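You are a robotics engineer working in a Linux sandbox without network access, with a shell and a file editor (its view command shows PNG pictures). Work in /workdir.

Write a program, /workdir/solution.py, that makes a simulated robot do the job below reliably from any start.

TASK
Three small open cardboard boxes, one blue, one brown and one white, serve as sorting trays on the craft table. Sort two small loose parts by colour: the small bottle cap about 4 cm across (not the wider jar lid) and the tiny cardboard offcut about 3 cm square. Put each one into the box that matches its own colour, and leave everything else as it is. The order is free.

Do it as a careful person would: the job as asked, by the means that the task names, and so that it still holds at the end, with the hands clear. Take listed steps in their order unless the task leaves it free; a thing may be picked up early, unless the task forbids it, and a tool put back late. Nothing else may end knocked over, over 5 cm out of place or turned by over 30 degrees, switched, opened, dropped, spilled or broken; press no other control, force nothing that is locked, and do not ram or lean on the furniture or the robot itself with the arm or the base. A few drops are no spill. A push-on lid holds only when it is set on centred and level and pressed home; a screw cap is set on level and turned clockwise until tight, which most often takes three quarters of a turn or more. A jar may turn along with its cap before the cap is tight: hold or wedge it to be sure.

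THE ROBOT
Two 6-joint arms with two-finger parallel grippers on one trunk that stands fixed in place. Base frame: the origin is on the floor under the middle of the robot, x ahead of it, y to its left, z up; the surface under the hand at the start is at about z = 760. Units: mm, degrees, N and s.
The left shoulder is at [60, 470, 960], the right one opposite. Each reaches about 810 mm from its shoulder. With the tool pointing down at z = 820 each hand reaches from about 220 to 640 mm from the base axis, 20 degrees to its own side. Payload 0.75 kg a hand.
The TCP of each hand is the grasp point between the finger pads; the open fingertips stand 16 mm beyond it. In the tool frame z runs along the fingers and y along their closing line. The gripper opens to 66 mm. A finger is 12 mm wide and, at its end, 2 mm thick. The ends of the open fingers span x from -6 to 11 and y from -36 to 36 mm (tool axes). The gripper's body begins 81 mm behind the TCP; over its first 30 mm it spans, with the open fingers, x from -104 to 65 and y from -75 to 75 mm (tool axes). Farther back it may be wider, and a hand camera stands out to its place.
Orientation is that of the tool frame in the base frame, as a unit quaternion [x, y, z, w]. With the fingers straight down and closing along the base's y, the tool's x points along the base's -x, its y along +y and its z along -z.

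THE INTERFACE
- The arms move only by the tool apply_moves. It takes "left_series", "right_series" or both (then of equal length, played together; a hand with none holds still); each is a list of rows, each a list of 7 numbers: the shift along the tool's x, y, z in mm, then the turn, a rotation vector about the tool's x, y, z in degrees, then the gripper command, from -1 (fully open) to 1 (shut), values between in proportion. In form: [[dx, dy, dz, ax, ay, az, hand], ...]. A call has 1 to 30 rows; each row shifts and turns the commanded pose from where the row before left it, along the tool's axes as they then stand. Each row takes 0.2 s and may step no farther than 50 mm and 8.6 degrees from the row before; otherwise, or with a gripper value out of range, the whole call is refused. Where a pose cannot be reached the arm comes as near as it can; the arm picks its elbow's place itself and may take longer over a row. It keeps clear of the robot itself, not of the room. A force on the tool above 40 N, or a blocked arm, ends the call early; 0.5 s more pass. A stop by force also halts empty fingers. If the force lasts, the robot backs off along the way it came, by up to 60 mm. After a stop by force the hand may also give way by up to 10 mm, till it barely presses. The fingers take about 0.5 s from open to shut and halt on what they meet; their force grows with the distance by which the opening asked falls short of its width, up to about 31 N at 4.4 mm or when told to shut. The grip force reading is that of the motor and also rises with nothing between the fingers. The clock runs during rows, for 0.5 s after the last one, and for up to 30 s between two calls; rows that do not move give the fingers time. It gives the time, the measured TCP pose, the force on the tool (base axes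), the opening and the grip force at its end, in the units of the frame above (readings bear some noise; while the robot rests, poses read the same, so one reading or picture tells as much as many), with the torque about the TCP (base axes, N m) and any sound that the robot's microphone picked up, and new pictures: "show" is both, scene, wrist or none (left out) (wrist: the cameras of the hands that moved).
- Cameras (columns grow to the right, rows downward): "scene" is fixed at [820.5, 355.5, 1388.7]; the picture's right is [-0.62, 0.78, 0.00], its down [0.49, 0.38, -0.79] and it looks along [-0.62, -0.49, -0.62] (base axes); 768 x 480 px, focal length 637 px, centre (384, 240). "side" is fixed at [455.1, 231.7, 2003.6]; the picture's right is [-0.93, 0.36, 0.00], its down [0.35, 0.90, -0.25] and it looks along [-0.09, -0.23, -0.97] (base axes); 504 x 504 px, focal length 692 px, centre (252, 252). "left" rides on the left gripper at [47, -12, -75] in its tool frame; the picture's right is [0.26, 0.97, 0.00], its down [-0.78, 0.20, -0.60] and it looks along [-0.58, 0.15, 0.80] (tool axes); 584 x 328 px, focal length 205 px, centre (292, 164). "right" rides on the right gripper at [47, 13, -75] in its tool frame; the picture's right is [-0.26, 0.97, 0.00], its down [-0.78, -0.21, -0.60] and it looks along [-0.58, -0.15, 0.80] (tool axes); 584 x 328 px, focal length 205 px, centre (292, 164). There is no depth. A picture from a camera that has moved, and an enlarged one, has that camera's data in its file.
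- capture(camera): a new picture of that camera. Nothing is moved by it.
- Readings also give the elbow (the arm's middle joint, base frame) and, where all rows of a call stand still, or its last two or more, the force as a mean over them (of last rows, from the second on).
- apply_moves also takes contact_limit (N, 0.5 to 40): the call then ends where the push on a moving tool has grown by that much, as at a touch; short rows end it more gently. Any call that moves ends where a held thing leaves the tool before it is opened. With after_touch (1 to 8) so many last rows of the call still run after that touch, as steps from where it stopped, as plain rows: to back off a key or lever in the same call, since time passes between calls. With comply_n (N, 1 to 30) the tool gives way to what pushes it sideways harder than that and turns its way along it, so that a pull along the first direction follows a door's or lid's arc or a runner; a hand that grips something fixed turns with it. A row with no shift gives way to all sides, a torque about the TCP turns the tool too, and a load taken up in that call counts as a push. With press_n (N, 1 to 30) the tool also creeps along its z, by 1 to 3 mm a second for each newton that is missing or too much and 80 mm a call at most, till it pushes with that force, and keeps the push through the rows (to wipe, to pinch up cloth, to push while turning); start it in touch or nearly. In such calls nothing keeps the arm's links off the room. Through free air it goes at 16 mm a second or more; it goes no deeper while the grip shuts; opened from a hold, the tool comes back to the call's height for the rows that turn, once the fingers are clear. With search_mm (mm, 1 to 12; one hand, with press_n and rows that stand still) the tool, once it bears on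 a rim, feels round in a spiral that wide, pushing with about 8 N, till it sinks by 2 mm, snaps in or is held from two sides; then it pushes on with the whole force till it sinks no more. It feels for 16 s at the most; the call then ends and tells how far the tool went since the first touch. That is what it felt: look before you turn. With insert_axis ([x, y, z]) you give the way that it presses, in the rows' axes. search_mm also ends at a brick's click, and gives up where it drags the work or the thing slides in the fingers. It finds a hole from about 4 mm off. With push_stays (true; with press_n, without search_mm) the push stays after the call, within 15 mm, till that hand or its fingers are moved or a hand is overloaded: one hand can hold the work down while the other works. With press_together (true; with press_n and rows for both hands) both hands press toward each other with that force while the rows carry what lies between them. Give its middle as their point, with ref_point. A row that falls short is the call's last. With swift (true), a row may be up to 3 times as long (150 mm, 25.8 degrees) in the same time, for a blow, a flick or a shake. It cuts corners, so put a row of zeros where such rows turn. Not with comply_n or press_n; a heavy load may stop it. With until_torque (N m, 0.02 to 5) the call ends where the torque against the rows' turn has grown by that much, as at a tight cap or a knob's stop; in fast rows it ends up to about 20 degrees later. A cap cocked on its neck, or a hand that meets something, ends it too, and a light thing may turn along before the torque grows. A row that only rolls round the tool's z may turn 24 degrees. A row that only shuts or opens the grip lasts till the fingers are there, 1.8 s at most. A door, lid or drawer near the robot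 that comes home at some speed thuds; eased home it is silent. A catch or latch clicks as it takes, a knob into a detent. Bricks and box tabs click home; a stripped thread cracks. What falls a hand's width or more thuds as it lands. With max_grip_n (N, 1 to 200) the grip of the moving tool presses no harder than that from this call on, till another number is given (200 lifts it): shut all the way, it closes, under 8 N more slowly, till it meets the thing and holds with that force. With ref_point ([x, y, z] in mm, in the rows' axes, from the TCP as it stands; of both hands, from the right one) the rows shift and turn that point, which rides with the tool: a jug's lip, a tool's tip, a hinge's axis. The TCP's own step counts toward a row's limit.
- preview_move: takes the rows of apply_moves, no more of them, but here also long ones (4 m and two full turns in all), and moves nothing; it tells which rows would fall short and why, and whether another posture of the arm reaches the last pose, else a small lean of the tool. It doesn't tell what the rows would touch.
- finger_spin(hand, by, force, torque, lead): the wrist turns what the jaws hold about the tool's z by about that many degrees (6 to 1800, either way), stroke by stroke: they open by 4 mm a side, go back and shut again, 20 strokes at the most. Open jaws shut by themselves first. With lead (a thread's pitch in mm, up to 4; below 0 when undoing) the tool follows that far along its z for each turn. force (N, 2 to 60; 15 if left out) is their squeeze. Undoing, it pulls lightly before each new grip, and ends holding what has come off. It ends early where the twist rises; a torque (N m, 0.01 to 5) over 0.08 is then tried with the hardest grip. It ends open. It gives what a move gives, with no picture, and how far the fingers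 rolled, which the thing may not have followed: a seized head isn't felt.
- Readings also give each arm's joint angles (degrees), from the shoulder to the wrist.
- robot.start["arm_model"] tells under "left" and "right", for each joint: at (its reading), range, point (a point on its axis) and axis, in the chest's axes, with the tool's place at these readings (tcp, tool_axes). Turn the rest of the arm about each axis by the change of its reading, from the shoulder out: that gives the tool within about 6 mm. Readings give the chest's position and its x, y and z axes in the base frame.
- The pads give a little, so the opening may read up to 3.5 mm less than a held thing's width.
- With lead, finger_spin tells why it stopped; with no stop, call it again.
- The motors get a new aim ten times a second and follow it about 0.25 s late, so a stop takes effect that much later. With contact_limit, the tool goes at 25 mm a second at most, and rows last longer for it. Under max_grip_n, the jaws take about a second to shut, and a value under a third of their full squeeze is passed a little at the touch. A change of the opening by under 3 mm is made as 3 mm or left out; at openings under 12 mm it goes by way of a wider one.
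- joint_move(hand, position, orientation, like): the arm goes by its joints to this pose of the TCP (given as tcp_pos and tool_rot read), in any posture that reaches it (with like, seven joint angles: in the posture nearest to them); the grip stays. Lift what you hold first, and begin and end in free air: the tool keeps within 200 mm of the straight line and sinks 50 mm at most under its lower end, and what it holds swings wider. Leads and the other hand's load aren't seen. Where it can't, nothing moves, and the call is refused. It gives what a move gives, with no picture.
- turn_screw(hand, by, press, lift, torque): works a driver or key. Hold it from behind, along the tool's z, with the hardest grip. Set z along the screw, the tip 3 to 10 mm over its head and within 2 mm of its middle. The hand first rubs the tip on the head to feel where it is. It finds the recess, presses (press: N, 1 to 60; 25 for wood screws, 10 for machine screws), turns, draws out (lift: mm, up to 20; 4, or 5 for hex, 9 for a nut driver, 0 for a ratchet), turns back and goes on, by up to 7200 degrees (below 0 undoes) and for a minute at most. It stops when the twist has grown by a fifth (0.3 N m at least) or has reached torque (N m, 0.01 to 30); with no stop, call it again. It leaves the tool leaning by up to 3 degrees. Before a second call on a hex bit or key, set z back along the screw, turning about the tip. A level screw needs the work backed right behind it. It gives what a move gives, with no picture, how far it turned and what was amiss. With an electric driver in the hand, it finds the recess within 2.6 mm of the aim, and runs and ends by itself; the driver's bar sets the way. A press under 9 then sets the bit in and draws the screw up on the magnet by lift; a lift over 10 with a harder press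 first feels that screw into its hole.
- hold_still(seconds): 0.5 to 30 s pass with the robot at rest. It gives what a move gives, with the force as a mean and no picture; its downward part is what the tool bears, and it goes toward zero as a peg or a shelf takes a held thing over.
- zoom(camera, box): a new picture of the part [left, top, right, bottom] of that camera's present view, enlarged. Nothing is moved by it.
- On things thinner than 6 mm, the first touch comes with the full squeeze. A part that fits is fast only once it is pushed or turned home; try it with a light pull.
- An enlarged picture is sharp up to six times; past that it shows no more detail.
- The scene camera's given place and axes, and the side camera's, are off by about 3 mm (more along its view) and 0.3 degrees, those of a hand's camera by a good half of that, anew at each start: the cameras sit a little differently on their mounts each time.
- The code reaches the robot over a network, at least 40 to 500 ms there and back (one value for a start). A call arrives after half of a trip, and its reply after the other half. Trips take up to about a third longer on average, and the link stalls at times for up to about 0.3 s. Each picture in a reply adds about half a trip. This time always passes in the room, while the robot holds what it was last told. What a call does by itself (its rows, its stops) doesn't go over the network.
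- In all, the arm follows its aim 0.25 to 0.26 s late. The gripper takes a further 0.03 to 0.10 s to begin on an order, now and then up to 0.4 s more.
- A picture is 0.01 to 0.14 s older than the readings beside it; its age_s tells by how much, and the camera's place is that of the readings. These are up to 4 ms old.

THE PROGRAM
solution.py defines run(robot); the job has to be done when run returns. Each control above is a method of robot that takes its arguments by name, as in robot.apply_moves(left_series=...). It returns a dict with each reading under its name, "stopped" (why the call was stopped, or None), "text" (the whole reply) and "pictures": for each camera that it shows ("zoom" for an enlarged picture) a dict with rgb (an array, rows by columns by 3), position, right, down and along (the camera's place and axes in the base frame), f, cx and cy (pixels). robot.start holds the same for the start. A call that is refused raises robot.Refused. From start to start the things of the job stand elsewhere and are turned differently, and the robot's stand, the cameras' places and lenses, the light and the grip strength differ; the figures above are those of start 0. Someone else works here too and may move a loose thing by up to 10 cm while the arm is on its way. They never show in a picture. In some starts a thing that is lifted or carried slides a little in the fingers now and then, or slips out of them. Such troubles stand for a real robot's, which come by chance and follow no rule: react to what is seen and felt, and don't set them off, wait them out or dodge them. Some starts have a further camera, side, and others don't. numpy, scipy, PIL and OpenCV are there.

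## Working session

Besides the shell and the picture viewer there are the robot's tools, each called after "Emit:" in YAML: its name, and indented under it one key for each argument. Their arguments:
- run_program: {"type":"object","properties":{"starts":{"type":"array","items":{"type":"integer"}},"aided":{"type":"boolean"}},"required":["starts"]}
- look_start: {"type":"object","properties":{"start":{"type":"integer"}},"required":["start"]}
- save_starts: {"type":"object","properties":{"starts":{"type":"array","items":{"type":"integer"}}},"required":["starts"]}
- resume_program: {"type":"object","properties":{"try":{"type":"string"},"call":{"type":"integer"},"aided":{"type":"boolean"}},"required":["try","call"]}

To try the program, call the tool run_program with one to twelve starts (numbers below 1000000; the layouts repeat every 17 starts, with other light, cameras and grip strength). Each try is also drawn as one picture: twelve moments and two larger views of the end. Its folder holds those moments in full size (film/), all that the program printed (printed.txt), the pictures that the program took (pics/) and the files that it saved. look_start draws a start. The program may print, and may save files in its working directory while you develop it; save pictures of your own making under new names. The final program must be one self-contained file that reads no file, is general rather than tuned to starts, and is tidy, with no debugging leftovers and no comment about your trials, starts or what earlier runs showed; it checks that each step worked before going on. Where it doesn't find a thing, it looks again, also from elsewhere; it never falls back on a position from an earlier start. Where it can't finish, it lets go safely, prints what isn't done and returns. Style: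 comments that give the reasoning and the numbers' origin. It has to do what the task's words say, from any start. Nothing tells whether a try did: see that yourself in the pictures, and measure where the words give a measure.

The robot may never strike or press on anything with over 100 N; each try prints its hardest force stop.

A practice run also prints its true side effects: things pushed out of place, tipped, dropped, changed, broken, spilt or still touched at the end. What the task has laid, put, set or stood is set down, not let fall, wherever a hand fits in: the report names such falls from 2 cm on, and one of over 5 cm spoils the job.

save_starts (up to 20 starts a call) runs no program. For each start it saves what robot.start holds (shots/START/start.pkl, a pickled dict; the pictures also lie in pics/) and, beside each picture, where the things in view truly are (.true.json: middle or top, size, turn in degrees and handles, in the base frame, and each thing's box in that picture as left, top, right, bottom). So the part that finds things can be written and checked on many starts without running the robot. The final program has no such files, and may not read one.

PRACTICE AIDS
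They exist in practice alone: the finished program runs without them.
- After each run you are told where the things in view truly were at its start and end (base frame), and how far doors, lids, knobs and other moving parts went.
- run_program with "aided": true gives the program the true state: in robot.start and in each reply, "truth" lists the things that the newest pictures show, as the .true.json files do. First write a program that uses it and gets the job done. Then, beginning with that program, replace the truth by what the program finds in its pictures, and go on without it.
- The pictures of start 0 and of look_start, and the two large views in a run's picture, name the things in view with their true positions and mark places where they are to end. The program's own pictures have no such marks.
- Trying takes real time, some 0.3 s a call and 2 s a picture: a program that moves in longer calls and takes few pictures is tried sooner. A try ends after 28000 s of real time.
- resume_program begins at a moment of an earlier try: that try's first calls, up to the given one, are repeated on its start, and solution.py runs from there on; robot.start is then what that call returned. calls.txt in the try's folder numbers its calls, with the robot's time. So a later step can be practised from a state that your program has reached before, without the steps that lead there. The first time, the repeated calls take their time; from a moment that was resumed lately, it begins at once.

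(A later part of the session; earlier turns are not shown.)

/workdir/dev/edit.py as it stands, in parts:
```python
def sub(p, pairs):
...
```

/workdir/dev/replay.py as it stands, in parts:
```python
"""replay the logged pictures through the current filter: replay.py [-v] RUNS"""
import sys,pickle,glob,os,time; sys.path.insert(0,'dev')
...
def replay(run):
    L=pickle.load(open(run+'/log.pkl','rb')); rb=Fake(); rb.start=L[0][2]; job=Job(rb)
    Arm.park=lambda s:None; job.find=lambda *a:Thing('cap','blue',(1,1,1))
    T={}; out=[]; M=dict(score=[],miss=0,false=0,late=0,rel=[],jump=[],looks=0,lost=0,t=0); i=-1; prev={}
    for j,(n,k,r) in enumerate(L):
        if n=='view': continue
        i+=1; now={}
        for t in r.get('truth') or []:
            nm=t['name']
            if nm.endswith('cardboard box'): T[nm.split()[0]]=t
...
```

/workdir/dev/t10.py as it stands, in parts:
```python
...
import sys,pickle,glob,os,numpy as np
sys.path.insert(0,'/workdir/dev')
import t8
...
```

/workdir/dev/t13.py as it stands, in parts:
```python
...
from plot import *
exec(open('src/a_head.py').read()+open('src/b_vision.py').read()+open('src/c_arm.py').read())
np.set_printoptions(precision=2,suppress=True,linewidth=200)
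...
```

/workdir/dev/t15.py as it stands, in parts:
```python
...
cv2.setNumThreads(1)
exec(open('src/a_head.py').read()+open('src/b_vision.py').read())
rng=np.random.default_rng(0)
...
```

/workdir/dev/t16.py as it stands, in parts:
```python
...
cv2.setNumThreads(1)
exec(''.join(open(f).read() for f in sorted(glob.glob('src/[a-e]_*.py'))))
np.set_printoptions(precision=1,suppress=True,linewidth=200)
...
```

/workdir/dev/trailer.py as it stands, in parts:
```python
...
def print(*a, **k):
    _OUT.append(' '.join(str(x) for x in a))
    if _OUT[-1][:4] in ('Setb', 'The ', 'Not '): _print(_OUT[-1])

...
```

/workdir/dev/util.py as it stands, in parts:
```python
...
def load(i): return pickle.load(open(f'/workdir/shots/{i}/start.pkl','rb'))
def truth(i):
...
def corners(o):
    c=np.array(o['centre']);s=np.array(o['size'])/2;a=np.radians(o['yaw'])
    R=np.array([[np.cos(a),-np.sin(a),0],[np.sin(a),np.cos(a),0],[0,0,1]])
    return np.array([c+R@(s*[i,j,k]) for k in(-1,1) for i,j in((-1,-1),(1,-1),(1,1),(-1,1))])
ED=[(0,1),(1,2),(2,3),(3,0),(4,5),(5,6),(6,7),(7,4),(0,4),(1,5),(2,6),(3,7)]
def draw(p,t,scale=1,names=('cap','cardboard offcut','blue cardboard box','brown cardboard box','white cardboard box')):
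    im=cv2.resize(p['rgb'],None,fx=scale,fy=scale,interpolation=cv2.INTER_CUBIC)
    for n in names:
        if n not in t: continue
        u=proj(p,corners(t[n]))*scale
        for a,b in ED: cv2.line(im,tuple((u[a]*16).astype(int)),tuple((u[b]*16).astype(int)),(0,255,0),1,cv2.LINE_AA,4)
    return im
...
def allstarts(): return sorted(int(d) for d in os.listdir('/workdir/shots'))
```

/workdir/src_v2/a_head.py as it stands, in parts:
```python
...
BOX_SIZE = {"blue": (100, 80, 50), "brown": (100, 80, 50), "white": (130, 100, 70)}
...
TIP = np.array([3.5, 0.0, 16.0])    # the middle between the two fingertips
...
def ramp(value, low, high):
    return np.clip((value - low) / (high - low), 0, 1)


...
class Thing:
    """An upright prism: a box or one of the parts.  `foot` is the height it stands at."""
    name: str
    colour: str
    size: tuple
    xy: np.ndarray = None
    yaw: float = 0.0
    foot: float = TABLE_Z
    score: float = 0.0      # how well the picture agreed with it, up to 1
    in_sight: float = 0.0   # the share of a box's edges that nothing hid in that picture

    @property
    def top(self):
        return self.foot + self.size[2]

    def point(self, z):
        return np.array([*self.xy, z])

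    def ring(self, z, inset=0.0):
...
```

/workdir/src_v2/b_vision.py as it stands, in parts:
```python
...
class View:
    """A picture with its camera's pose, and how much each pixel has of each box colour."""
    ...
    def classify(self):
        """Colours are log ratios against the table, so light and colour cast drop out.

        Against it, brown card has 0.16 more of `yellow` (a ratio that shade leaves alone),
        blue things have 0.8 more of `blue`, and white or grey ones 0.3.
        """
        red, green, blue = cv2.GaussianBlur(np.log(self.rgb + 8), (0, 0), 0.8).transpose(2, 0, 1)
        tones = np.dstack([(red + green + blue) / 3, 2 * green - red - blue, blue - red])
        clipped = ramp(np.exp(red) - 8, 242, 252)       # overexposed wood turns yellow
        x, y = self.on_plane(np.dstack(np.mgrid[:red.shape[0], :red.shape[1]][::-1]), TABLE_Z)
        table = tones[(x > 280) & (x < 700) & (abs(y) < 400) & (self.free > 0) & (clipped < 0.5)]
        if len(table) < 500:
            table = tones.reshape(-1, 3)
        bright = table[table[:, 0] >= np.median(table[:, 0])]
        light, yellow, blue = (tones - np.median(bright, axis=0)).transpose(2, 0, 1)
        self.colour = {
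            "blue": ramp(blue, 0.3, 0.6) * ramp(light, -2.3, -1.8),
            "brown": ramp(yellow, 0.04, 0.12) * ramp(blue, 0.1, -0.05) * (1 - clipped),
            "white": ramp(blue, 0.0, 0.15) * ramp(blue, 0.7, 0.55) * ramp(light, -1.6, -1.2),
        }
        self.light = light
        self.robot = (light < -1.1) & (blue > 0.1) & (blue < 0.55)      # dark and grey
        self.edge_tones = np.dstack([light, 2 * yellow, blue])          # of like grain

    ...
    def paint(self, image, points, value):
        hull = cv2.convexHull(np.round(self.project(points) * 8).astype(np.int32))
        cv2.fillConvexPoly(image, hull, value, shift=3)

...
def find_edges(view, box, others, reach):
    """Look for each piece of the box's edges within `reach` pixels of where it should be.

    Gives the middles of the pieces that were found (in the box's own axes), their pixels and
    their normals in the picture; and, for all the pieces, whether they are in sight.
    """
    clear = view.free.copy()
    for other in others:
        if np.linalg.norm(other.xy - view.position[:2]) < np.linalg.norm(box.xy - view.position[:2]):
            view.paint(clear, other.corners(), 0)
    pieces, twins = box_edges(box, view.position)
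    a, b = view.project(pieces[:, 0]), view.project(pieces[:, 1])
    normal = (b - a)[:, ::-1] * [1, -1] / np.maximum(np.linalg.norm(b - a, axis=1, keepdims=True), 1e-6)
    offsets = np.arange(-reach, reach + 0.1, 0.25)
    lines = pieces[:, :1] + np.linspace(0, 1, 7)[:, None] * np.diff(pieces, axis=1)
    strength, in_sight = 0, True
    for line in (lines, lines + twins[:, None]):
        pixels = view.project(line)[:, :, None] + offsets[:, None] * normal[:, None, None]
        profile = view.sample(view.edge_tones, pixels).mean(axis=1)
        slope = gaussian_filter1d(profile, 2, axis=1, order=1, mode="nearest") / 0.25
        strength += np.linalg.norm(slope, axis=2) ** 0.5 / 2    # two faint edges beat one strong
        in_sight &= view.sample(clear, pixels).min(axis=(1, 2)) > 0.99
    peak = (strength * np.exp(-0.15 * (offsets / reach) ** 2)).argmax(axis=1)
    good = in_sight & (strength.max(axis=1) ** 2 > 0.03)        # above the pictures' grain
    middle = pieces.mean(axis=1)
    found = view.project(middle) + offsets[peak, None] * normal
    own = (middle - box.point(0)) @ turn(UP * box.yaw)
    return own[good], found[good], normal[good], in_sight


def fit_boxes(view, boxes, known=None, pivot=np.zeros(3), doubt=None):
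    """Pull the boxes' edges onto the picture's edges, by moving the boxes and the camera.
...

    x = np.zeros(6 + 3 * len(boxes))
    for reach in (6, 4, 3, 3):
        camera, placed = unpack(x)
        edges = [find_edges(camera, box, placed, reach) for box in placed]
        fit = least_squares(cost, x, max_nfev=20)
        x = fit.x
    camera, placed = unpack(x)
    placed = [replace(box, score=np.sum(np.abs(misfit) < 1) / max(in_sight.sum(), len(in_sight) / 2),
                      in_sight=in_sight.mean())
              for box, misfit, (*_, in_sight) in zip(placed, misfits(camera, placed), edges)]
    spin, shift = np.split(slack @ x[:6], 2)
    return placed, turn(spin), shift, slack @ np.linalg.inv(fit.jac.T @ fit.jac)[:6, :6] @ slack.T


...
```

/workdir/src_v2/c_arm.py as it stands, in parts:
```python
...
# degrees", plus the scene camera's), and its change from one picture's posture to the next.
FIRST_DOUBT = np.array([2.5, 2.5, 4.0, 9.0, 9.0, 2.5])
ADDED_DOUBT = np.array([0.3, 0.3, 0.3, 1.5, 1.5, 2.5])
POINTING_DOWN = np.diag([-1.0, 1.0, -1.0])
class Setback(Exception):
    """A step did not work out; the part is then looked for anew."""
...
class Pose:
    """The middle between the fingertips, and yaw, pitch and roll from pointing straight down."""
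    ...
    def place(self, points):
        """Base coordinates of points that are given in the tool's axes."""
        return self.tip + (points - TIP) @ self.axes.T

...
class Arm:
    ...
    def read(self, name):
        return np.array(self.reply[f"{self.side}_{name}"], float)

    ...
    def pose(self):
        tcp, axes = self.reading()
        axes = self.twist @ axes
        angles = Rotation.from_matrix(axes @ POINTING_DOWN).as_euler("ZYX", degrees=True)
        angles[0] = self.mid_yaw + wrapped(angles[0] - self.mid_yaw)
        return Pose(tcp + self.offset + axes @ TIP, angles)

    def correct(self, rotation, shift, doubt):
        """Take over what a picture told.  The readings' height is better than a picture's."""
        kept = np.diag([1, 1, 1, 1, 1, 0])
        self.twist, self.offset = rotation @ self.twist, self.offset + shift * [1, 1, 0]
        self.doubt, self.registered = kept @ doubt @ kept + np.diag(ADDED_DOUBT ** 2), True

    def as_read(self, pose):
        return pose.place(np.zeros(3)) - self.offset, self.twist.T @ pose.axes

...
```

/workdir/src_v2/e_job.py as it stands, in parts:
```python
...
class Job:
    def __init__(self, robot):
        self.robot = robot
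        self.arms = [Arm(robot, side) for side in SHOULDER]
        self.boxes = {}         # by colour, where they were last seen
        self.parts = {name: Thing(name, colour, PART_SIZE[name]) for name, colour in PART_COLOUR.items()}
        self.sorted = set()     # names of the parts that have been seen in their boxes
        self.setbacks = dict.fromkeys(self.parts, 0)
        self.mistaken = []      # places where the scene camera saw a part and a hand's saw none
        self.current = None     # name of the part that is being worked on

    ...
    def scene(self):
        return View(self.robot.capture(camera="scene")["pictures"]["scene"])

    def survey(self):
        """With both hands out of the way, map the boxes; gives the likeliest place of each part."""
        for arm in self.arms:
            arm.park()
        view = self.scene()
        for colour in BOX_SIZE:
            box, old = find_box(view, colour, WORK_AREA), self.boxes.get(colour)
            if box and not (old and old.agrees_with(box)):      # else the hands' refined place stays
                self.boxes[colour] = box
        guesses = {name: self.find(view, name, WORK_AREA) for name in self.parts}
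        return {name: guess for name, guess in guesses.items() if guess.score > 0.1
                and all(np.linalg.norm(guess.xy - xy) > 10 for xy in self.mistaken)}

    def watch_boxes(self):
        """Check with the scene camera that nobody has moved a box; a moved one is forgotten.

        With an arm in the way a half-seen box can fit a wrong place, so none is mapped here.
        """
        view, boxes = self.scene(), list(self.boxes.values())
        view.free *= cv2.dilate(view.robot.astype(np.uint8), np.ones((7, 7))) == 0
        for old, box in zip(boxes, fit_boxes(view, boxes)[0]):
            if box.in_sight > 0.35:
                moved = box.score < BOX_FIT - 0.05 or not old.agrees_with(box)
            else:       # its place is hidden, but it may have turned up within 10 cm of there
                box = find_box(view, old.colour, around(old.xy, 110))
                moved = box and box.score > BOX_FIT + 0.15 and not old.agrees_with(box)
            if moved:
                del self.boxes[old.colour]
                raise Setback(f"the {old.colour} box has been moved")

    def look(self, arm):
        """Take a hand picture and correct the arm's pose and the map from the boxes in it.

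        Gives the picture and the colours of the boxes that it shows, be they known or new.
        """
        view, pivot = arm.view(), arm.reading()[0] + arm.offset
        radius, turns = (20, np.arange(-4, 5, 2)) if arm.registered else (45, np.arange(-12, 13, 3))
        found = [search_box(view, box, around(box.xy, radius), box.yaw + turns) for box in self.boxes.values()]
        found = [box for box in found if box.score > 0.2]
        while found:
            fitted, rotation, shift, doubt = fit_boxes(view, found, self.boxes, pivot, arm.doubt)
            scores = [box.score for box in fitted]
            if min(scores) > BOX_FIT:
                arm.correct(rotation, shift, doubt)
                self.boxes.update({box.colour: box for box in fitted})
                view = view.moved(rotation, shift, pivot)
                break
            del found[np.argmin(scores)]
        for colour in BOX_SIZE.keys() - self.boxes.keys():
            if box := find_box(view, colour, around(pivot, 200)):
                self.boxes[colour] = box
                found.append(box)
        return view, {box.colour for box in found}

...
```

```bash
cd /workdir && cat > dev/t18.py <<'E'
"""share of bare table within a box's outline in the scene picture: true places and displaced ones"""
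import sys,pickle,glob; sys.path.insert(0,'dev')
from util import *
cv2.setNumThreads(1)
exec(''.join(open(f).read() for f in sorted(glob.glob('src/[a-e]_*.py'))))
np.set_printoptions(precision=2,suppress=True,linewidth=200)
def bare(v): return (1-np.max(list(v.colour.values()),axis=0))*ramp(v.light,-0.9,-0.6)
def share(v,B,b):
    m=np.zeros_like(v.free); v.paint(m,b.corners(inset=3),1); return (m*B).sum()/max(m.sum(),500)
def one(src):
    rng=np.random.default_rng(0); out=[]
    if isinstance(src,int): 
        t=truth(src); pics=[(load(src)['pictures']['scene'],{n.split()[0]:o for n,o in t.items() if n.endswith('cardboard box')})]
    else:
        pics=[];T={}
        for n,k,r in pickle.load(open(src+'/log.pkl','rb')):
            if n=='view': continue
            for t in r.get('truth') or []:
                if t['name'].endswith('cardboard box'): T[t['name'].split()[0]]=t
            if n=='capture' and k['camera']=='scene': pics.append((r['pictures']['scene'],dict(T)))
    off=None
    for i,(p,T) in enumerate(pics):
        v=View(p); B=bare(v); bs=[Thing('box',c,BOX_SIZE[c],np.array(t['centre'][:2],float),t['yaw']) for c,t in T.items()]
        if off is None:
            f=[(fit_boxes(v,[b])[0][0],b) for b in bs]; off=np.median([a.xy-b.xy for a,b in f if a.score>.5] or [np.zeros(2)],axis=0)
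        for b in bs:
            a=rng.uniform(0,6.3); u=np.array([np.cos(a),np.sin(a)])
            out.append((src,i,b.colour,[share(v,B,replace(b,xy=b.xy+off+d*u)) for d in (0,6,30,60,90)]))
    return out
from multiprocessing import Pool
R=sum(Pool(2).map(one,allstarts()+sorted(glob.glob('runs/01[12]_*')),1),[])
for c in BOX_SIZE:
    A=np.array([r[3] for r in R if r[2]==c]); print(c,len(A)); print(np.percentile(A,[5,20,50,90,99,100],axis=0).T)
    print([(r[0],r[1],round(r[3][0],2)) for r in R if r[2]==c and r[3][0]>0.1][:20])
E
time python3 dev/t18.py
```

```text
blue 223
[[0.   0.   0.01 0.02 0.03 0.03]
 [0.   0.01 0.02 0.04 0.06 0.06]
 [0.04 0.14 0.22 0.32 0.36 0.36]
 [0.06 0.28 0.44 0.65 0.71 0.74]
 [0.1  0.35 0.61 0.85 0.99 1.  ]]
[]
brown 223
[[0.   0.   0.   0.01 0.16 0.27]
 [0.01 0.01 0.02 0.05 0.18 0.3 ]
 [0.1  0.16 0.24 0.32 0.36 0.36]
 [0.19 0.35 0.47 0.62 0.71 0.73]
 [0.18 0.48 0.67 0.86 0.97 0.99]]
[(0, 0, np.float32(0.16)), (21, 0, np.float32(0.15)), (103, 0, np.float32(0.22)), (130, 0, np.float32(0.27))]
white 223
[[0.   0.01 0.02 0.06 0.1  0.14]
 [0.01 0.02 0.04 0.07 0.1  0.18]
 [0.03 0.07 0.14 0.23 0.55 0.59]
 [0.   0.11 0.26 0.47 0.75 0.99]
 [0.   0.17 0.39 0.66 0.84 0.88]]
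[(101, 0, np.float32(0.11)), (119, 0, np.float32(0.12)), (3014, 0, np.float32(0.14))]
real	0m20.228s
user	0m35.975s
sys	0m2.271s
```

```bash
cd /workdir && python3 - <<'E'
import sys; sys.path.insert(0,'dev')
from edit import sub
sub('src/e_job.py',[
(('    def watch_boxes(self):','    def look(self, arm)'),'''    def watch_boxes(self):
        """Check with the scene camera that nobody has moved a box; a moved one is forgotten.

        An arm in the way can only hide table, while a box that is moved by 3 cm bares about a
        quarter of its outline.
        """
        view = self.scene()
        for box in self.boxes.values():
            outline = np.zeros_like(view.free)
            view.paint(outline, box.corners(inset=3), 1)
            if np.sum(outline * (view.bare - self.bare)) > 0.1 * outline.sum() > 100:
                del self.boxes[box.colour]
                raise Setback(f"the {box.colour} box has been moved")

'''),
('''        view = self.scene()
        for colour in BOX_SIZE:''','''        view = self.scene()
        self.bare = view.bare
        for colour in BOX_SIZE:'''),
('''        self.current = None ''','''        self.bare = None        # where the scene camera saw bare table in the last survey
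        self.current = None '''),
])
sub('src/b_vision.py',[
('''        self.light = light
''','''        self.light = light
        self.bare = (1 - np.max(list(self.colour.values()), axis=0)) * ramp(light, -0.9, -0.6)
'''),
('''max(in_sight.sum(), len(in_sight) / 2),
                      in_sight=in_sight.mean())''','''max(in_sight.sum(), len(in_sight) / 2))'''),
])
sub('src/a_head.py',[('''    in_sight: float = 0.0   # the share of a box's edges that nothing hid in that picture
''','')])
sub('src/c_arm.py',[
('''        """Take over what a picture told.  The readings' height is better than a picture's."""
        kept = np.diag([1, 1, 1, 1, 1, 0])
        self.twist, self.offset = rotation @ self.twist, self.offset + shift * [1, 1, 0]
        self.doubt, self.registered = kept @ doubt @ kept + np.diag(ADDED_DOUBT ** 2), True
''','''        """Take over what a picture told about its camera's place."""
        self.twist, self.offset = rotation @ self.twist, self.offset + shift
        self.doubt, self.registered = doubt + np.diag(ADDED_DOUBT ** 2), True
'''),
('return Pose(tcp + self.offset + axes @ TIP, angles)','return Pose(tcp + self.offset * TIPS_SHARE + axes @ TIP, angles)'),
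('return pose.place(np.zeros(3)) - self.offset, ','return pose.place(np.zeros(3)) - self.offset * TIPS_SHARE, '),
('FIRST_DOUBT = np.array([2.5, 2.5, 4.0, 9.0, 9.0, 2.5])','FIRST_DOUBT = np.array([2.5, 2.5, 4.0, 9.0, 9.0, 4.0])'),
('ADDED_DOUBT = np.array([0.3, 0.3, 0.3, 1.5, 1.5, 2.5])','''ADDED_DOUBT = np.array([0.3, 0.3, 0.3, 1.5, 1.5, 2.0])
# Half of a hand camera's error in height is its own, on its mount, as touching the table shows.
TIPS_SHARE = np.array([1.0, 1.0, 0.5])'''),
])
E
RUNS="runs/009_start0 runs/009_start14 runs/009_start4 runs/011_* runs/012_*"; echo $RUNS > /tmp/runs; time python3 dev/replay.py $RUNS
rm -rf /tmp/sB; cp -r src /tmp/sB; python3 - <<'E'
import sys; sys.path.insert(0,'/workdir/dev')
from edit import sub
sub('/tmp/sB/b_vision.py',[
('''    for line in (lines, lines + twins[:, None]):''','''    is_twin = np.any(twins, axis=1)[:, None, None]
    for line, tones in ((lines, 1), (lines + twins[:, None], np.where(is_twin, [1, 0, 0], 1))):'''),
('np.linalg.norm(slope, axis=2) ** 0.5 / 2','np.linalg.norm(slope * tones, axis=2) ** 0.5 / 2'),
])
E
SRC=/tmp/sB python3 dev/replay.py $RUNS
```

```text
{'looks': 247, 'miss': 0, 'false': 0, 'late': 0, 'lost': 0, 't': 58} seen 291 score 0.851 0.64
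rel cap [ 1.8  2.9  7.4 12. ] offcut [2.4 3.1 4.3 5.7] yaw [0.3 0.6 1.1 1.5] jump x10 [1.5 1.3 0.9 6.6 8.1 6.2]
011_start5 #3 survey lacks ['brown']
012_start5 #120 l [408. 159. 859.][ 4. -1.  2.] [ 5.1 -3.  -2.6 -3.4  5.1 -8.5]  MISS
{'looks': 247, 'miss': 1, 'false': 0, 'late': 0, 'lost': 1, 't': 60} seen 294 score 0.853 0.64
rel cap [ 1.9  3.5  9.6 11.7] offcut [2.4 3.2 5.2 5.6] yaw [0.3 0.7 1.2 1.7] jump x10 [1.5 1.3 0.9 6.9 8.2 6.9]
real	2m18.125s
user	4m17.375s
sys	0m1.902s
```

```bash
cd /workdir && python3 dev/replay.py -v $(cat /tmp/runs) > /tmp/v.out; grep "012_start5" /tmp/v.out; python3 - <<'E'
import re,numpy as np
for l in open('/tmp/v.out'):
    m=re.search(r' rel \[(.*)\]',l)
    if m and l[0]=='0' and np.linalg.norm(np.array(m[1].split(),float))>3.5: print(l,end='')
    elif l[0]=='0' and ']' in l and not re.search(r'(bl|br|wh)\d',l) and float(l.split('[')[1].split(']')[0].split()[2])>850: print('   NONE',l,end='')
E
```

```text
012_start5 #5 l [296.  13. 938.][-2. -1.  4.] [ 3.3 -1.7 -2.4 -1.6  9.1  1.1] bl0.82 br0.62
012_start5 #9 r [ 390. -145.  939.][-2.  0. -0.] [-0.1  0.3 -2.4 -6.7  1.6 -1.6] bl0.79 wh0.80
012_start5 #11 r [310.  -2. 863.][-0. -0. -0.] [-0.1  0.  -2.4 -7.1  2.1 -1.6] bl0.97
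012_start5 #15 r [311.   2. 825.][-0. -0. -0.] [-0.1  0.  -2.4 -7.1  2.1 -1.6] bl0.97
012_start5 #24 l [291.   0. 940.][-2. -1.  1.] [ 3.4 -1.7 -2.4 -2.4  9.1  1.5] bl0.78
012_start5 #27 l [307.  -5. 865.][-2. -2.  1.] [ 4.  -2.3 -2.4 -4.6  6.8 -2. ] bl0.81
012_start5 #31 l [310.  -2. 821.][-2. -1.  1.] [ 4.3 -2.2 -2.5 -4.2  6.3 -4.2] bl1.00
012_start5 #34 l [311.  -3. 781.][-2. -1.  1.] [ 4.4 -2.2 -2.6 -3.8  6.3 -5.8] bl1.00
012_start5 #49 l [446.  21. 860.][-44. -16.   1.] [ 4.4 -2.  -2.6 -4.6  6.  -5.3] bl0.74 rel [ 0.9 -0.1]
012_start5 #55 l [453. 123. 939.][-2. -4. -2.] [ 4.5 -1.9 -2.5 -5.1  6.4 -4.9] bl0.94 br0.80
012_start5 #60 l [451.  14. 861.][-222.   20.   -5.] [ 4.7 -2.  -2.5 -4.5  5.4 -5.3] bl0.92 wh0.87 rel [-0.4  2. ]
012_start5 #66 l [454. 120. 934.][-1. -3. -1.] [ 4.8 -1.9 -2.5 -5.1  5.6 -5. ] bl1.00 br0.82
012_start5 #70 l [457.  24. 857.][-40. -19. -15.] [ 4.8 -2.  -2.6 -6.2  5.8 -6.2] bl0.81 rel [1.7 1.2]
012_start5 #74 l [457.   8. 829.][-40. -20. -15.] [ 4.7 -2.1 -2.7 -7.   4.4 -7.7] bl0.71 rel [ 0. -1.]
012_start5 #91 l [456.  19. 861.][-40. -19. -15.] [  4.9  -2.1  -2.8  -6.    6.6 -10.1] bl0.82
012_start5 #96 l [226. 105. 933.][-0. -0.  2.] [  4.9  -2.1  -2.8  -6.    6.6 -10.1] 
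012_start5 #98 l [237. 105. 862.][42. -1.  1.] [ 5.2 -2.6 -2.9 -4.7  6.2 -8.6] br0.62
012_start5 #102 l [239. 106. 821.][45. -2.  1.] [ 5.1 -2.5 -3.1 -4.1  6.1 -8.2] br0.69
012_start5 #108 l [242. 105. 781.][45. -2.  0.] [ 5.1 -2.5 -3.1 -4.1  6.1 -8.2] 
012_start5 #120 l [405. 160. 861.][ 3. -0.  2.] [ 5.1 -2.  -3.3 -6.6  6.2 -4.6] br0.74 rel [-1.4 -0.8]
012_start5 #126 l [408. 160. 821.][ 4. -1.  2.] [ 5.  -1.7 -3.4 -6.   6.4 -4. ] br0.73 rel [ 0.4 -0.9]
012_start5 #143 l [409. 162. 861.][ 4. -0.  2.] [ 5.2 -1.6 -3.4 -7.1  8.  -3.6] br0.86
012_start5 #147 r [ 611. -375.  938.][ -0. -12.   3.] [-0.1  0.  -2.4 -7.1  2.1 -1.6] 
012_start5 #149 r [ 452. -212.  936.][0. 0. 0.] [ 0.1 -0.1 -2.5 -7.3  2.1 -0.9] bl0.75 wh0.90
012_start5 #151 r [ 608. -373.  938.][ -0. -11.   3.] [ 0.1 -0.1 -2.5 -7.3  2.1 -0.9] 
012_start5 #153 r [ 397. -150.  938.][-0. -0.  0.] [ 0.2 -0.2 -2.5 -6.6  2.5 -1.7] bl1.00 wh0.80
012_start5 #156 r [484. -78. 940.][ -0. -12.  11.] [ 0.3 -0.2 -2.5 -6.9  3.  -1.5] bl0.71
012_start5 #158 r [427. -31. 937.][ -0. -11.  12.] [ 0.3 -0.1 -2.4 -6.6  3.5 -1.4] bl0.91 wh0.95
012_start5 #160 r [421. -69. 938.][-1. -5.  6.] [ 0.3 -0.1 -2.4 -6.6  3.1 -1.3] bl1.00 wh0.86
   NONE 009_start0 #7 r [ 368. -154.  863.][-0.  0. -0.] [-0.4  3.5 -2.8  2.9 -1.6  0.4] 
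   NONE 009_start0 #56 r [506. -50. 940.][  1. -18.  16.] [-1.3  2.7 -2.5 -1.9  0.6  1.3] 
   NONE 009_start0 #59 r [485. -59. 939.][  1. -15.  13.] [-1.3  2.7 -2.5 -1.9  0.6  1.3] 
   NONE 009_start0 #69 r [ 449. -305.  943.][ 1. -1. -1.] [-0.7  2.5 -2.5 -2.1  1.6  1.6] 
   NONE 009_start0 #72 r [ 412. -372.  940.][ 1. -1. -1.] [-0.7  2.5 -2.5 -2.1  1.6  1.6] 
   NONE 009_start0 #74 r [282. -76. 940.][ 1. -1. -1.] [-0.7  2.5 -2.5 -2.1  1.6  1.6] 
009_start14 #28 r [521. -47. 830.][-77.   7.  15.] [ 0.2  0.  -1.2 -1.5  1.3 -0.9] bl1.00 wh0.79 rel [1.5 4. ]
   NONE 009_start4 #72 l [293. 120. 867.][30.  1. -0.] [-0.7  1.8  0.4  4.6  4.3 -1.7] 
009_start4 #100 l [466.  75. 819.][20.  0. -4.] [-0.8  2.2  0.5  5.   3.7 -1.1] br0.90 rel [-2.3 -2.9]
011_start1 #78 l [431. 167. 866.][ 1.  0. -0.] [-0.1  0.4  2.8 -2.5 -1.6 -0. ] br0.95 rel [ 0.4 -3.6]
   NONE 011_start12 #67 l [582. 378. 866.][ 0.  0. -0.] [-0.3 -2.6 -1.2 13.3  2.6  2.4] 
   NONE 011_start12 #72 l [569. 379. 941.][0. 0. 0.] [-0.3 -2.6 -1.2 13.3  2.6  2.4] 
   NONE 011_start13 #7 r [ 365. -163.  863.][ 0. -0. -0.] [-1.9 -2.6  2.9 -3.  -8.  -0.1] 
   NONE 011_start3 #57 l [324. 144. 866.][120.  20.  -0.] [ 2.3 -1.2 -2.5  4.2  5.9  0. ] 
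   NONE 011_start5 #61 r [ 611. -376.  940.][ -0. -12.   2.] [ 0.5  0.3 -2.1 -7.2  2.4 -0.9] 
   NONE 011_start5 #65 r [ 638. -371.  938.][  0. -20.   4.] [ 0.2  0.3 -2.2 -7.2  1.8 -1.5] 
011_start5 #92 l [407. 161. 861.][3. 0. 0.] [ 4.8 -0.4 -3.4 -2.8  7.3 -3.9] br0.89 rel [ 4.6 -0.2]
011_start5 #95 l [411. 162. 821.][ 4. -0.  0.] [ 4.8 -0.5 -3.5 -3.1  7.6 -3.9] br1.00 rel [ 5.6 -0.4]
   NONE 012_start5 #96 l [226. 105. 933.][-0. -0.  2.] [  4.9  -2.1  -2.8  -6.    6.6 -10.1] 
   NONE 012_start5 #147 r [ 611. -375.  938.][ -0. -12.   3.] [-0.1  0.  -2.4 -7.1  2.1 -1.6] 
   NONE 012_start5 #151 r [ 608. -373.  938.][ -0. -11.   3.] [ 0.1 -0.1 -2.5 -7.3  2.1 -0.9] 
   NONE 012_start6 #18 r [ 361. -147.  941.][0. 0. 0.] [ 0.5 -3.9  0.5  2.5  6.4 -1.3] 
012_start6 #41 r [445. -15. 864.][ 42. -24.  -0.] [ 0.4 -3.6  0.4  3.3  8.  -0.3] bl0.56 rel [ 8.4 -5.5]
012_start6 #44 r [457.  -9. 832.][ 43. -24.   0.] [ 0.4 -3.4  0.4  3.5  6.6  0.6] bl0.64 rel [ 9.1 -7.7]
   NONE 012_start6 #65 r [443. -15. 865.][ 43. -24.   1.] [ 0.4 -3.4  0.4  3.5  6.6  0.6] 
```

```bash
cd /workdir && grep "012_start6" /tmp/v.out | head -16; grep -v "  mv#" runs/012_start6/dev.txt | cut -c1-200 | sed -n 8,42p; python3 dev/ov.py runs/012_start6 /tmp/a.png 18 21 41 44 65 71
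```

```text
012_start6 #6 r [ 365. -141.  939.][ 1. -3.  1.] [ 0.8 -2.8  0.3  6.9  5.7 -0.4] bl1.00
012_start6 #8 r [ 367. -147.  864.][ 0. -1.  0.] [ 0.5 -3.9  0.5  2.5  6.4 -1.3] bl0.71
012_start6 #18 r [ 361. -147.  941.][0. 0. 0.] [ 0.5 -3.9  0.5  2.5  6.4 -1.3] 
012_start6 #21 r [ 369. -149.  862.][-20.   0.  -0.] [ 0.5 -3.9  0.5  2.5  6.4 -1.3] wh0.94
012_start6 #27 r [ 372. -149.  822.][-20.   1.  -0.] [ 0.4 -3.8  0.6  2.8  7.  -1.5] wh0.88
012_start6 #30 r [ 374. -150.  784.][-20.  -0.   0.] [ 0.4 -3.8  0.6  2.8  7.  -1.5] 
012_start6 #41 r [445. -15. 864.][ 42. -24.  -0.] [ 0.4 -3.6  0.4  3.3  8.  -0.3] bl0.56 rel [ 8.4 -5.5]
012_start6 #44 r [457.  -9. 832.][ 43. -24.   0.] [ 0.4 -3.4  0.4  3.5  6.6  0.6] bl0.64 rel [ 9.1 -7.7]
012_start6 #65 r [443. -15. 865.][ 43. -24.   1.] [ 0.4 -3.4  0.4  3.5  6.6  0.6] 
012_start6 #69 l [428.  48. 940.][  0.  -9. -12.] [-0.7  1.8  0.5 -2.7  4.3  2.3] bl0.97 br1.00 wh0.56
012_start6 #71 l [411.  62. 942.][-0. -2. -3.] [-0.7  1.8  0.5 -3.   4.2  3.2] bl0.96 br0.96
012_start6 #76 l [331.  92. 941.][-0. -0.  1.] [-0.7  1.7  0.5 -3.2  4.3  3.8] bl0.75 br0.93
012_start6 #78 l [345.  89. 869.][-6.  0. -0.] [-0.7  1.8  0.6 -2.8  4.6  4. ] bl1.00 br1.00
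012_start6 #82 l [344.  94. 826.][-9.  0. -0.] [-0.7  1.8  0.7 -2.7  4.9  4.2] bl0.81 br1.00
012_start6 #86 l [343.  94. 786.][-9.  1.  0.] [-0.7  1.8  0.7 -2.5  4.8  4.1] bl0.81 br0.94
012_start6 #99 l [453. 146. 864.][78.  0.  1.] [-1.   1.8  0.8 -1.2  2.2  3.3] br0.74 rel [-1.1 -2.2]
plan_release right plan [410.1 -35.7 766.4][45.3 -4.   0. ] o41 c3.6 1.0s
plan_grasp left plan [ 371.2 -150.   765. ][-50. -40.   0.] o58 c8.5 0.4s
plan_grasp right plan [ 371.2 -150.   765. ][0. 0. 0.] o58 c0.4 0.1s
plan_grasp right plan [ 371.2 -150.   765. ][0. 0. 0.] o58 c0.4 0.1s
LOOK#8 [ 0.4 -3.9  0.5] [2.5 6.4 0. ] sd[1.1 1.2 1. ] ['box/bl [411.2 -35.6] 135.3 s0.71'] 3.0s
search_table view cap/bl [ 372.2 -150.5] 0.0 s0.84 0.1s
plan_grasp right plan [ 372.2 -150.5  765. ][0. 0. 0.] o58 c0.2 0.1s
OPEN 58.0 58.0
Setback: the blue box has been moved
OPEN 66.0 66.0
search_table view cap/bl [ 373.  -147.5] 0.0 s0.81 0.1s
search_table view off/br [345.8  92. ] 81.0 s0.75 0.5s
SURVEY ['box/br [452.9 149.1] 167.8 s0.97', 'box/bl [471.1   7.1] 132.8 s0.96', 'cap/bl [ 373.  -147.5] 0.0 s0.81', 'off/br [345.8  92. ] 81.0 s0.75'] 10.6s
LOOK#18 [ 0.4 -3.9  0.5] [2.5 6.4 0. ] sd[1.1 1.2 1. ] [] 2.8s
search_table view cap/bl [ 370. -148.] 0.0 s0.85 0.1s
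plan_release left plan [489.1   1.1 769.8][ 42.8   0.  -16. ] o41 c8.7 4.9s
plan_release right plan [471.1   7.1 770.9][ 42.8 -20.    0. ] o41 c7.2 2.0s
plan_grasp left plan [ 370. -148.  765.][-50. -40.   0.] o58 c7.5 0.2s
plan_grasp right plan [ 370. -148.  765.][-20.   0.   0.] o58 c1.2 0.0s
plan_grasp right plan [ 370. -148.  765.][-20.   0.   0.] o58 c1.2 0.0s
LOOK#21 [ 0.4 -3.9  0.5] [2.5 6.4 0. ] sd[1.1 1.2 1. ] ['box/wh [ 472.4 -299.4] 90.0 s0.88'] 1.2s
search_table view cap/bl [ 372.2 -149.2] 0.0 s0.87 0.0s
plan_grasp right plan [ 372.2 -149.2  765. ][-20.   0.   0.] o58 c0.3 0.0s
OPEN 58.0 58.0
WATCH 1.6s
LOOK#27 [ 0.4 -3.6  0.7] [3.3 6.5 0. ] sd[0.7 0.8 0.7] ['box/wh [ 472.4 -299.5] 89.9 s0.94'] 1.3s
search_table view cap/bl [ 374.  -149.8] 0.0 s0.85 0.0s
WATCH 1.6s
LOOK#30 [ 0.4 -3.6  0.7] [3.3 6.5 0. ] sd[0.7 0.8 0.7] [] 1.0s
search_table view cap/bl [ 375. -151.] 0.0 s0.86 0.0s
LOWER False [ 375.7 -151.5  764.5][-19.9  -0.4   0.1] goal [ 375. -151.  765.][-20.   0.   0.]
SHUT 32.5 15.2 [ 375.1 -151.8  762.7][-20.   -0.4   0.3]
plan_release right plan [474.1  10.1 772.6][ 42.8 -24.    0. ] o40 c6.9 1.7s
WATCH 1.8s
LOOK#41 [ 0.4 -3.5  0.4] [3.1 7.8 0. ] sd[0.7 0.8 0.7] ['box/bl [471.2   6.4] 133.1 s0.56'] 2.1sTraceback (most recent call last):
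  File "/workdir/dev/ov.py", line 17, in <module>
    b=Thing(**b); pcs,_=box_edges(b,v.position)
TypeError: Thing.__init__() got an unexpected keyword argument 'in_sight'
```

View /tmp/a.png

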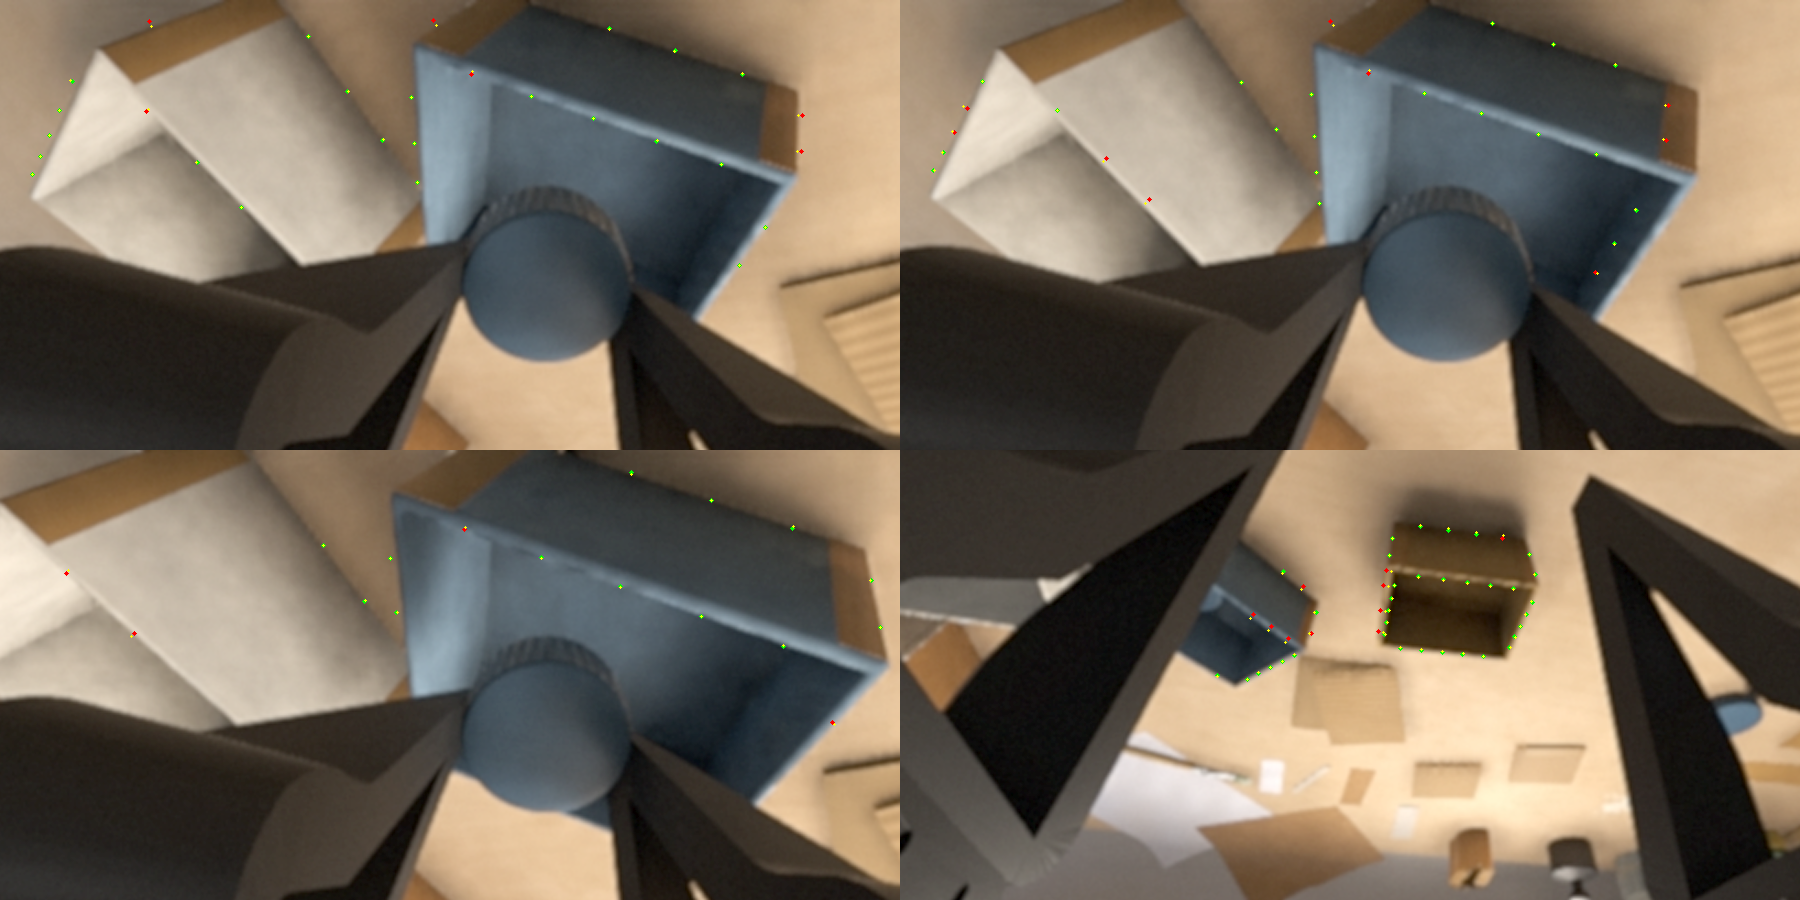

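```bash
cd /workdir && sed -i "s/b=Thing(\*\*b);/b.pop('in_sight',0); b=Thing(**b);/" dev/ov.py && python3 dev/ov.py runs/012_start6 /tmp/a.png 6 18 41 44 65 71; grep -A14 "012_start6" /tmp/t16.out | head -5; awk '/012_start6/,/012_start11/' /tmp/t16.out | grep "^r#"
```

```text
runs/012_start6
l# 69 [428.  48. 939.][  1.  -9. -12.] 57/58 x[-0.9  2.   0.5 -3.5  3.   2.9] sdz0.8 used-x [ 0.1 -0.2  0.2 -0.7  0.1 -0.8]
l# 71 [411.  62. 941.][-0. -2. -3.] 52/54 x[-1.   1.9  0.3 -4.3  2.8  3.9] sdz1.3 used-x [ 0.1 -0.1  0.3 -0.1  0.  -1.4]
l# 76 [331.  92. 939.][-0. -0.  0.] 40/42 x[-0.8  1.5  0.6 -5.3  2.6  3.6] sdz3.3 used-x [-0.  -0.   0.1  0.7  0.4 -1.8]
l# 78 [345.  89. 867.][-6. -0. -0.] 37/37 x[-0.8  1.8  0.9 -4.   2.3  4. ] sdz2.1 used-x [ 0.  -0.4 -0.1 -0.2  0.7 -1.9]
r#  6 [ 365. -141.  940.][ 1. -3.  1.] 33/33 x[ 0.1 -4.1 -0.1  1.9  7.  -0.8] sdz1.9 used-x [ 0.7  1.3  0.4  4.1 -3.2  0.6]
r#  8 [ 367. -147.  865.][ 0. -1. -0.] 16/17 x[-0.4 -3.9  0.5  0.7  8.  -2. ] sdz1.9 used-x [ 0.8  0.  -0.   0.3 -3.4  1.3]
r# 18 [ 361. -147.  942.][ 0.  0. -0.] 19/20 x[-0.9 -3.9 -0.4  2.4  9.  -1.5] sdz3.4 used-x [ 1.3  0.   0.9 -1.4 -4.8  1.5]
r# 21 [ 369. -149.  863.][-20.   0.  -0.] 19/20 x[ 0.5 -3.8  1.1  3.3  2.  -2.9] sdz2.7 used-x [-0.1 -0.  -0.6 -2.6  2.8  2.9]
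r# 27 [ 372. -150.  823.][-20.   1.  -0.] 14/17 x[-0.  -2.8  1.3 -1.7  6.3  1.3] sdz4.4 used-x [ 0.4 -0.9 -0.6  3.1 -1.5 -1.6]
r# 30 [ 375. -150.  784.][-20.  -0.   0.] 6/6 x[ 0.1 -0.4  0.9  3.4  6.1  1.3] sdz3.9 used-x [ 0.3 -3.2 -0.2 -1.9 -1.2 -1.3]
r# 41 [445. -15. 864.][ 42. -24.  -0.] 16/26 x[ 3.7 -1.2  2.6  4.8 -1.6  3.8] sdz1.7 used-x [-3.3 -2.4 -2.2 -3.5  8.1 -3.4]
r# 44 [457. -10. 831.][ 43. -24.   0.] 11/18 x[ 2.5 -2.9  1.4 -0.4  0.9  5. ] sdz3.4 used-x [-2.1 -0.5 -1.   2.3  3.9 -4.4]
r# 65 [443. -16. 864.][ 43. -24.   1.] 32/34 x[ 0.9 -3.4  0.4 -6.7 12.3  2.5] sdz0.7 used-x [-0.5  0.   0.   6.7 -6.3 -2.5]
```

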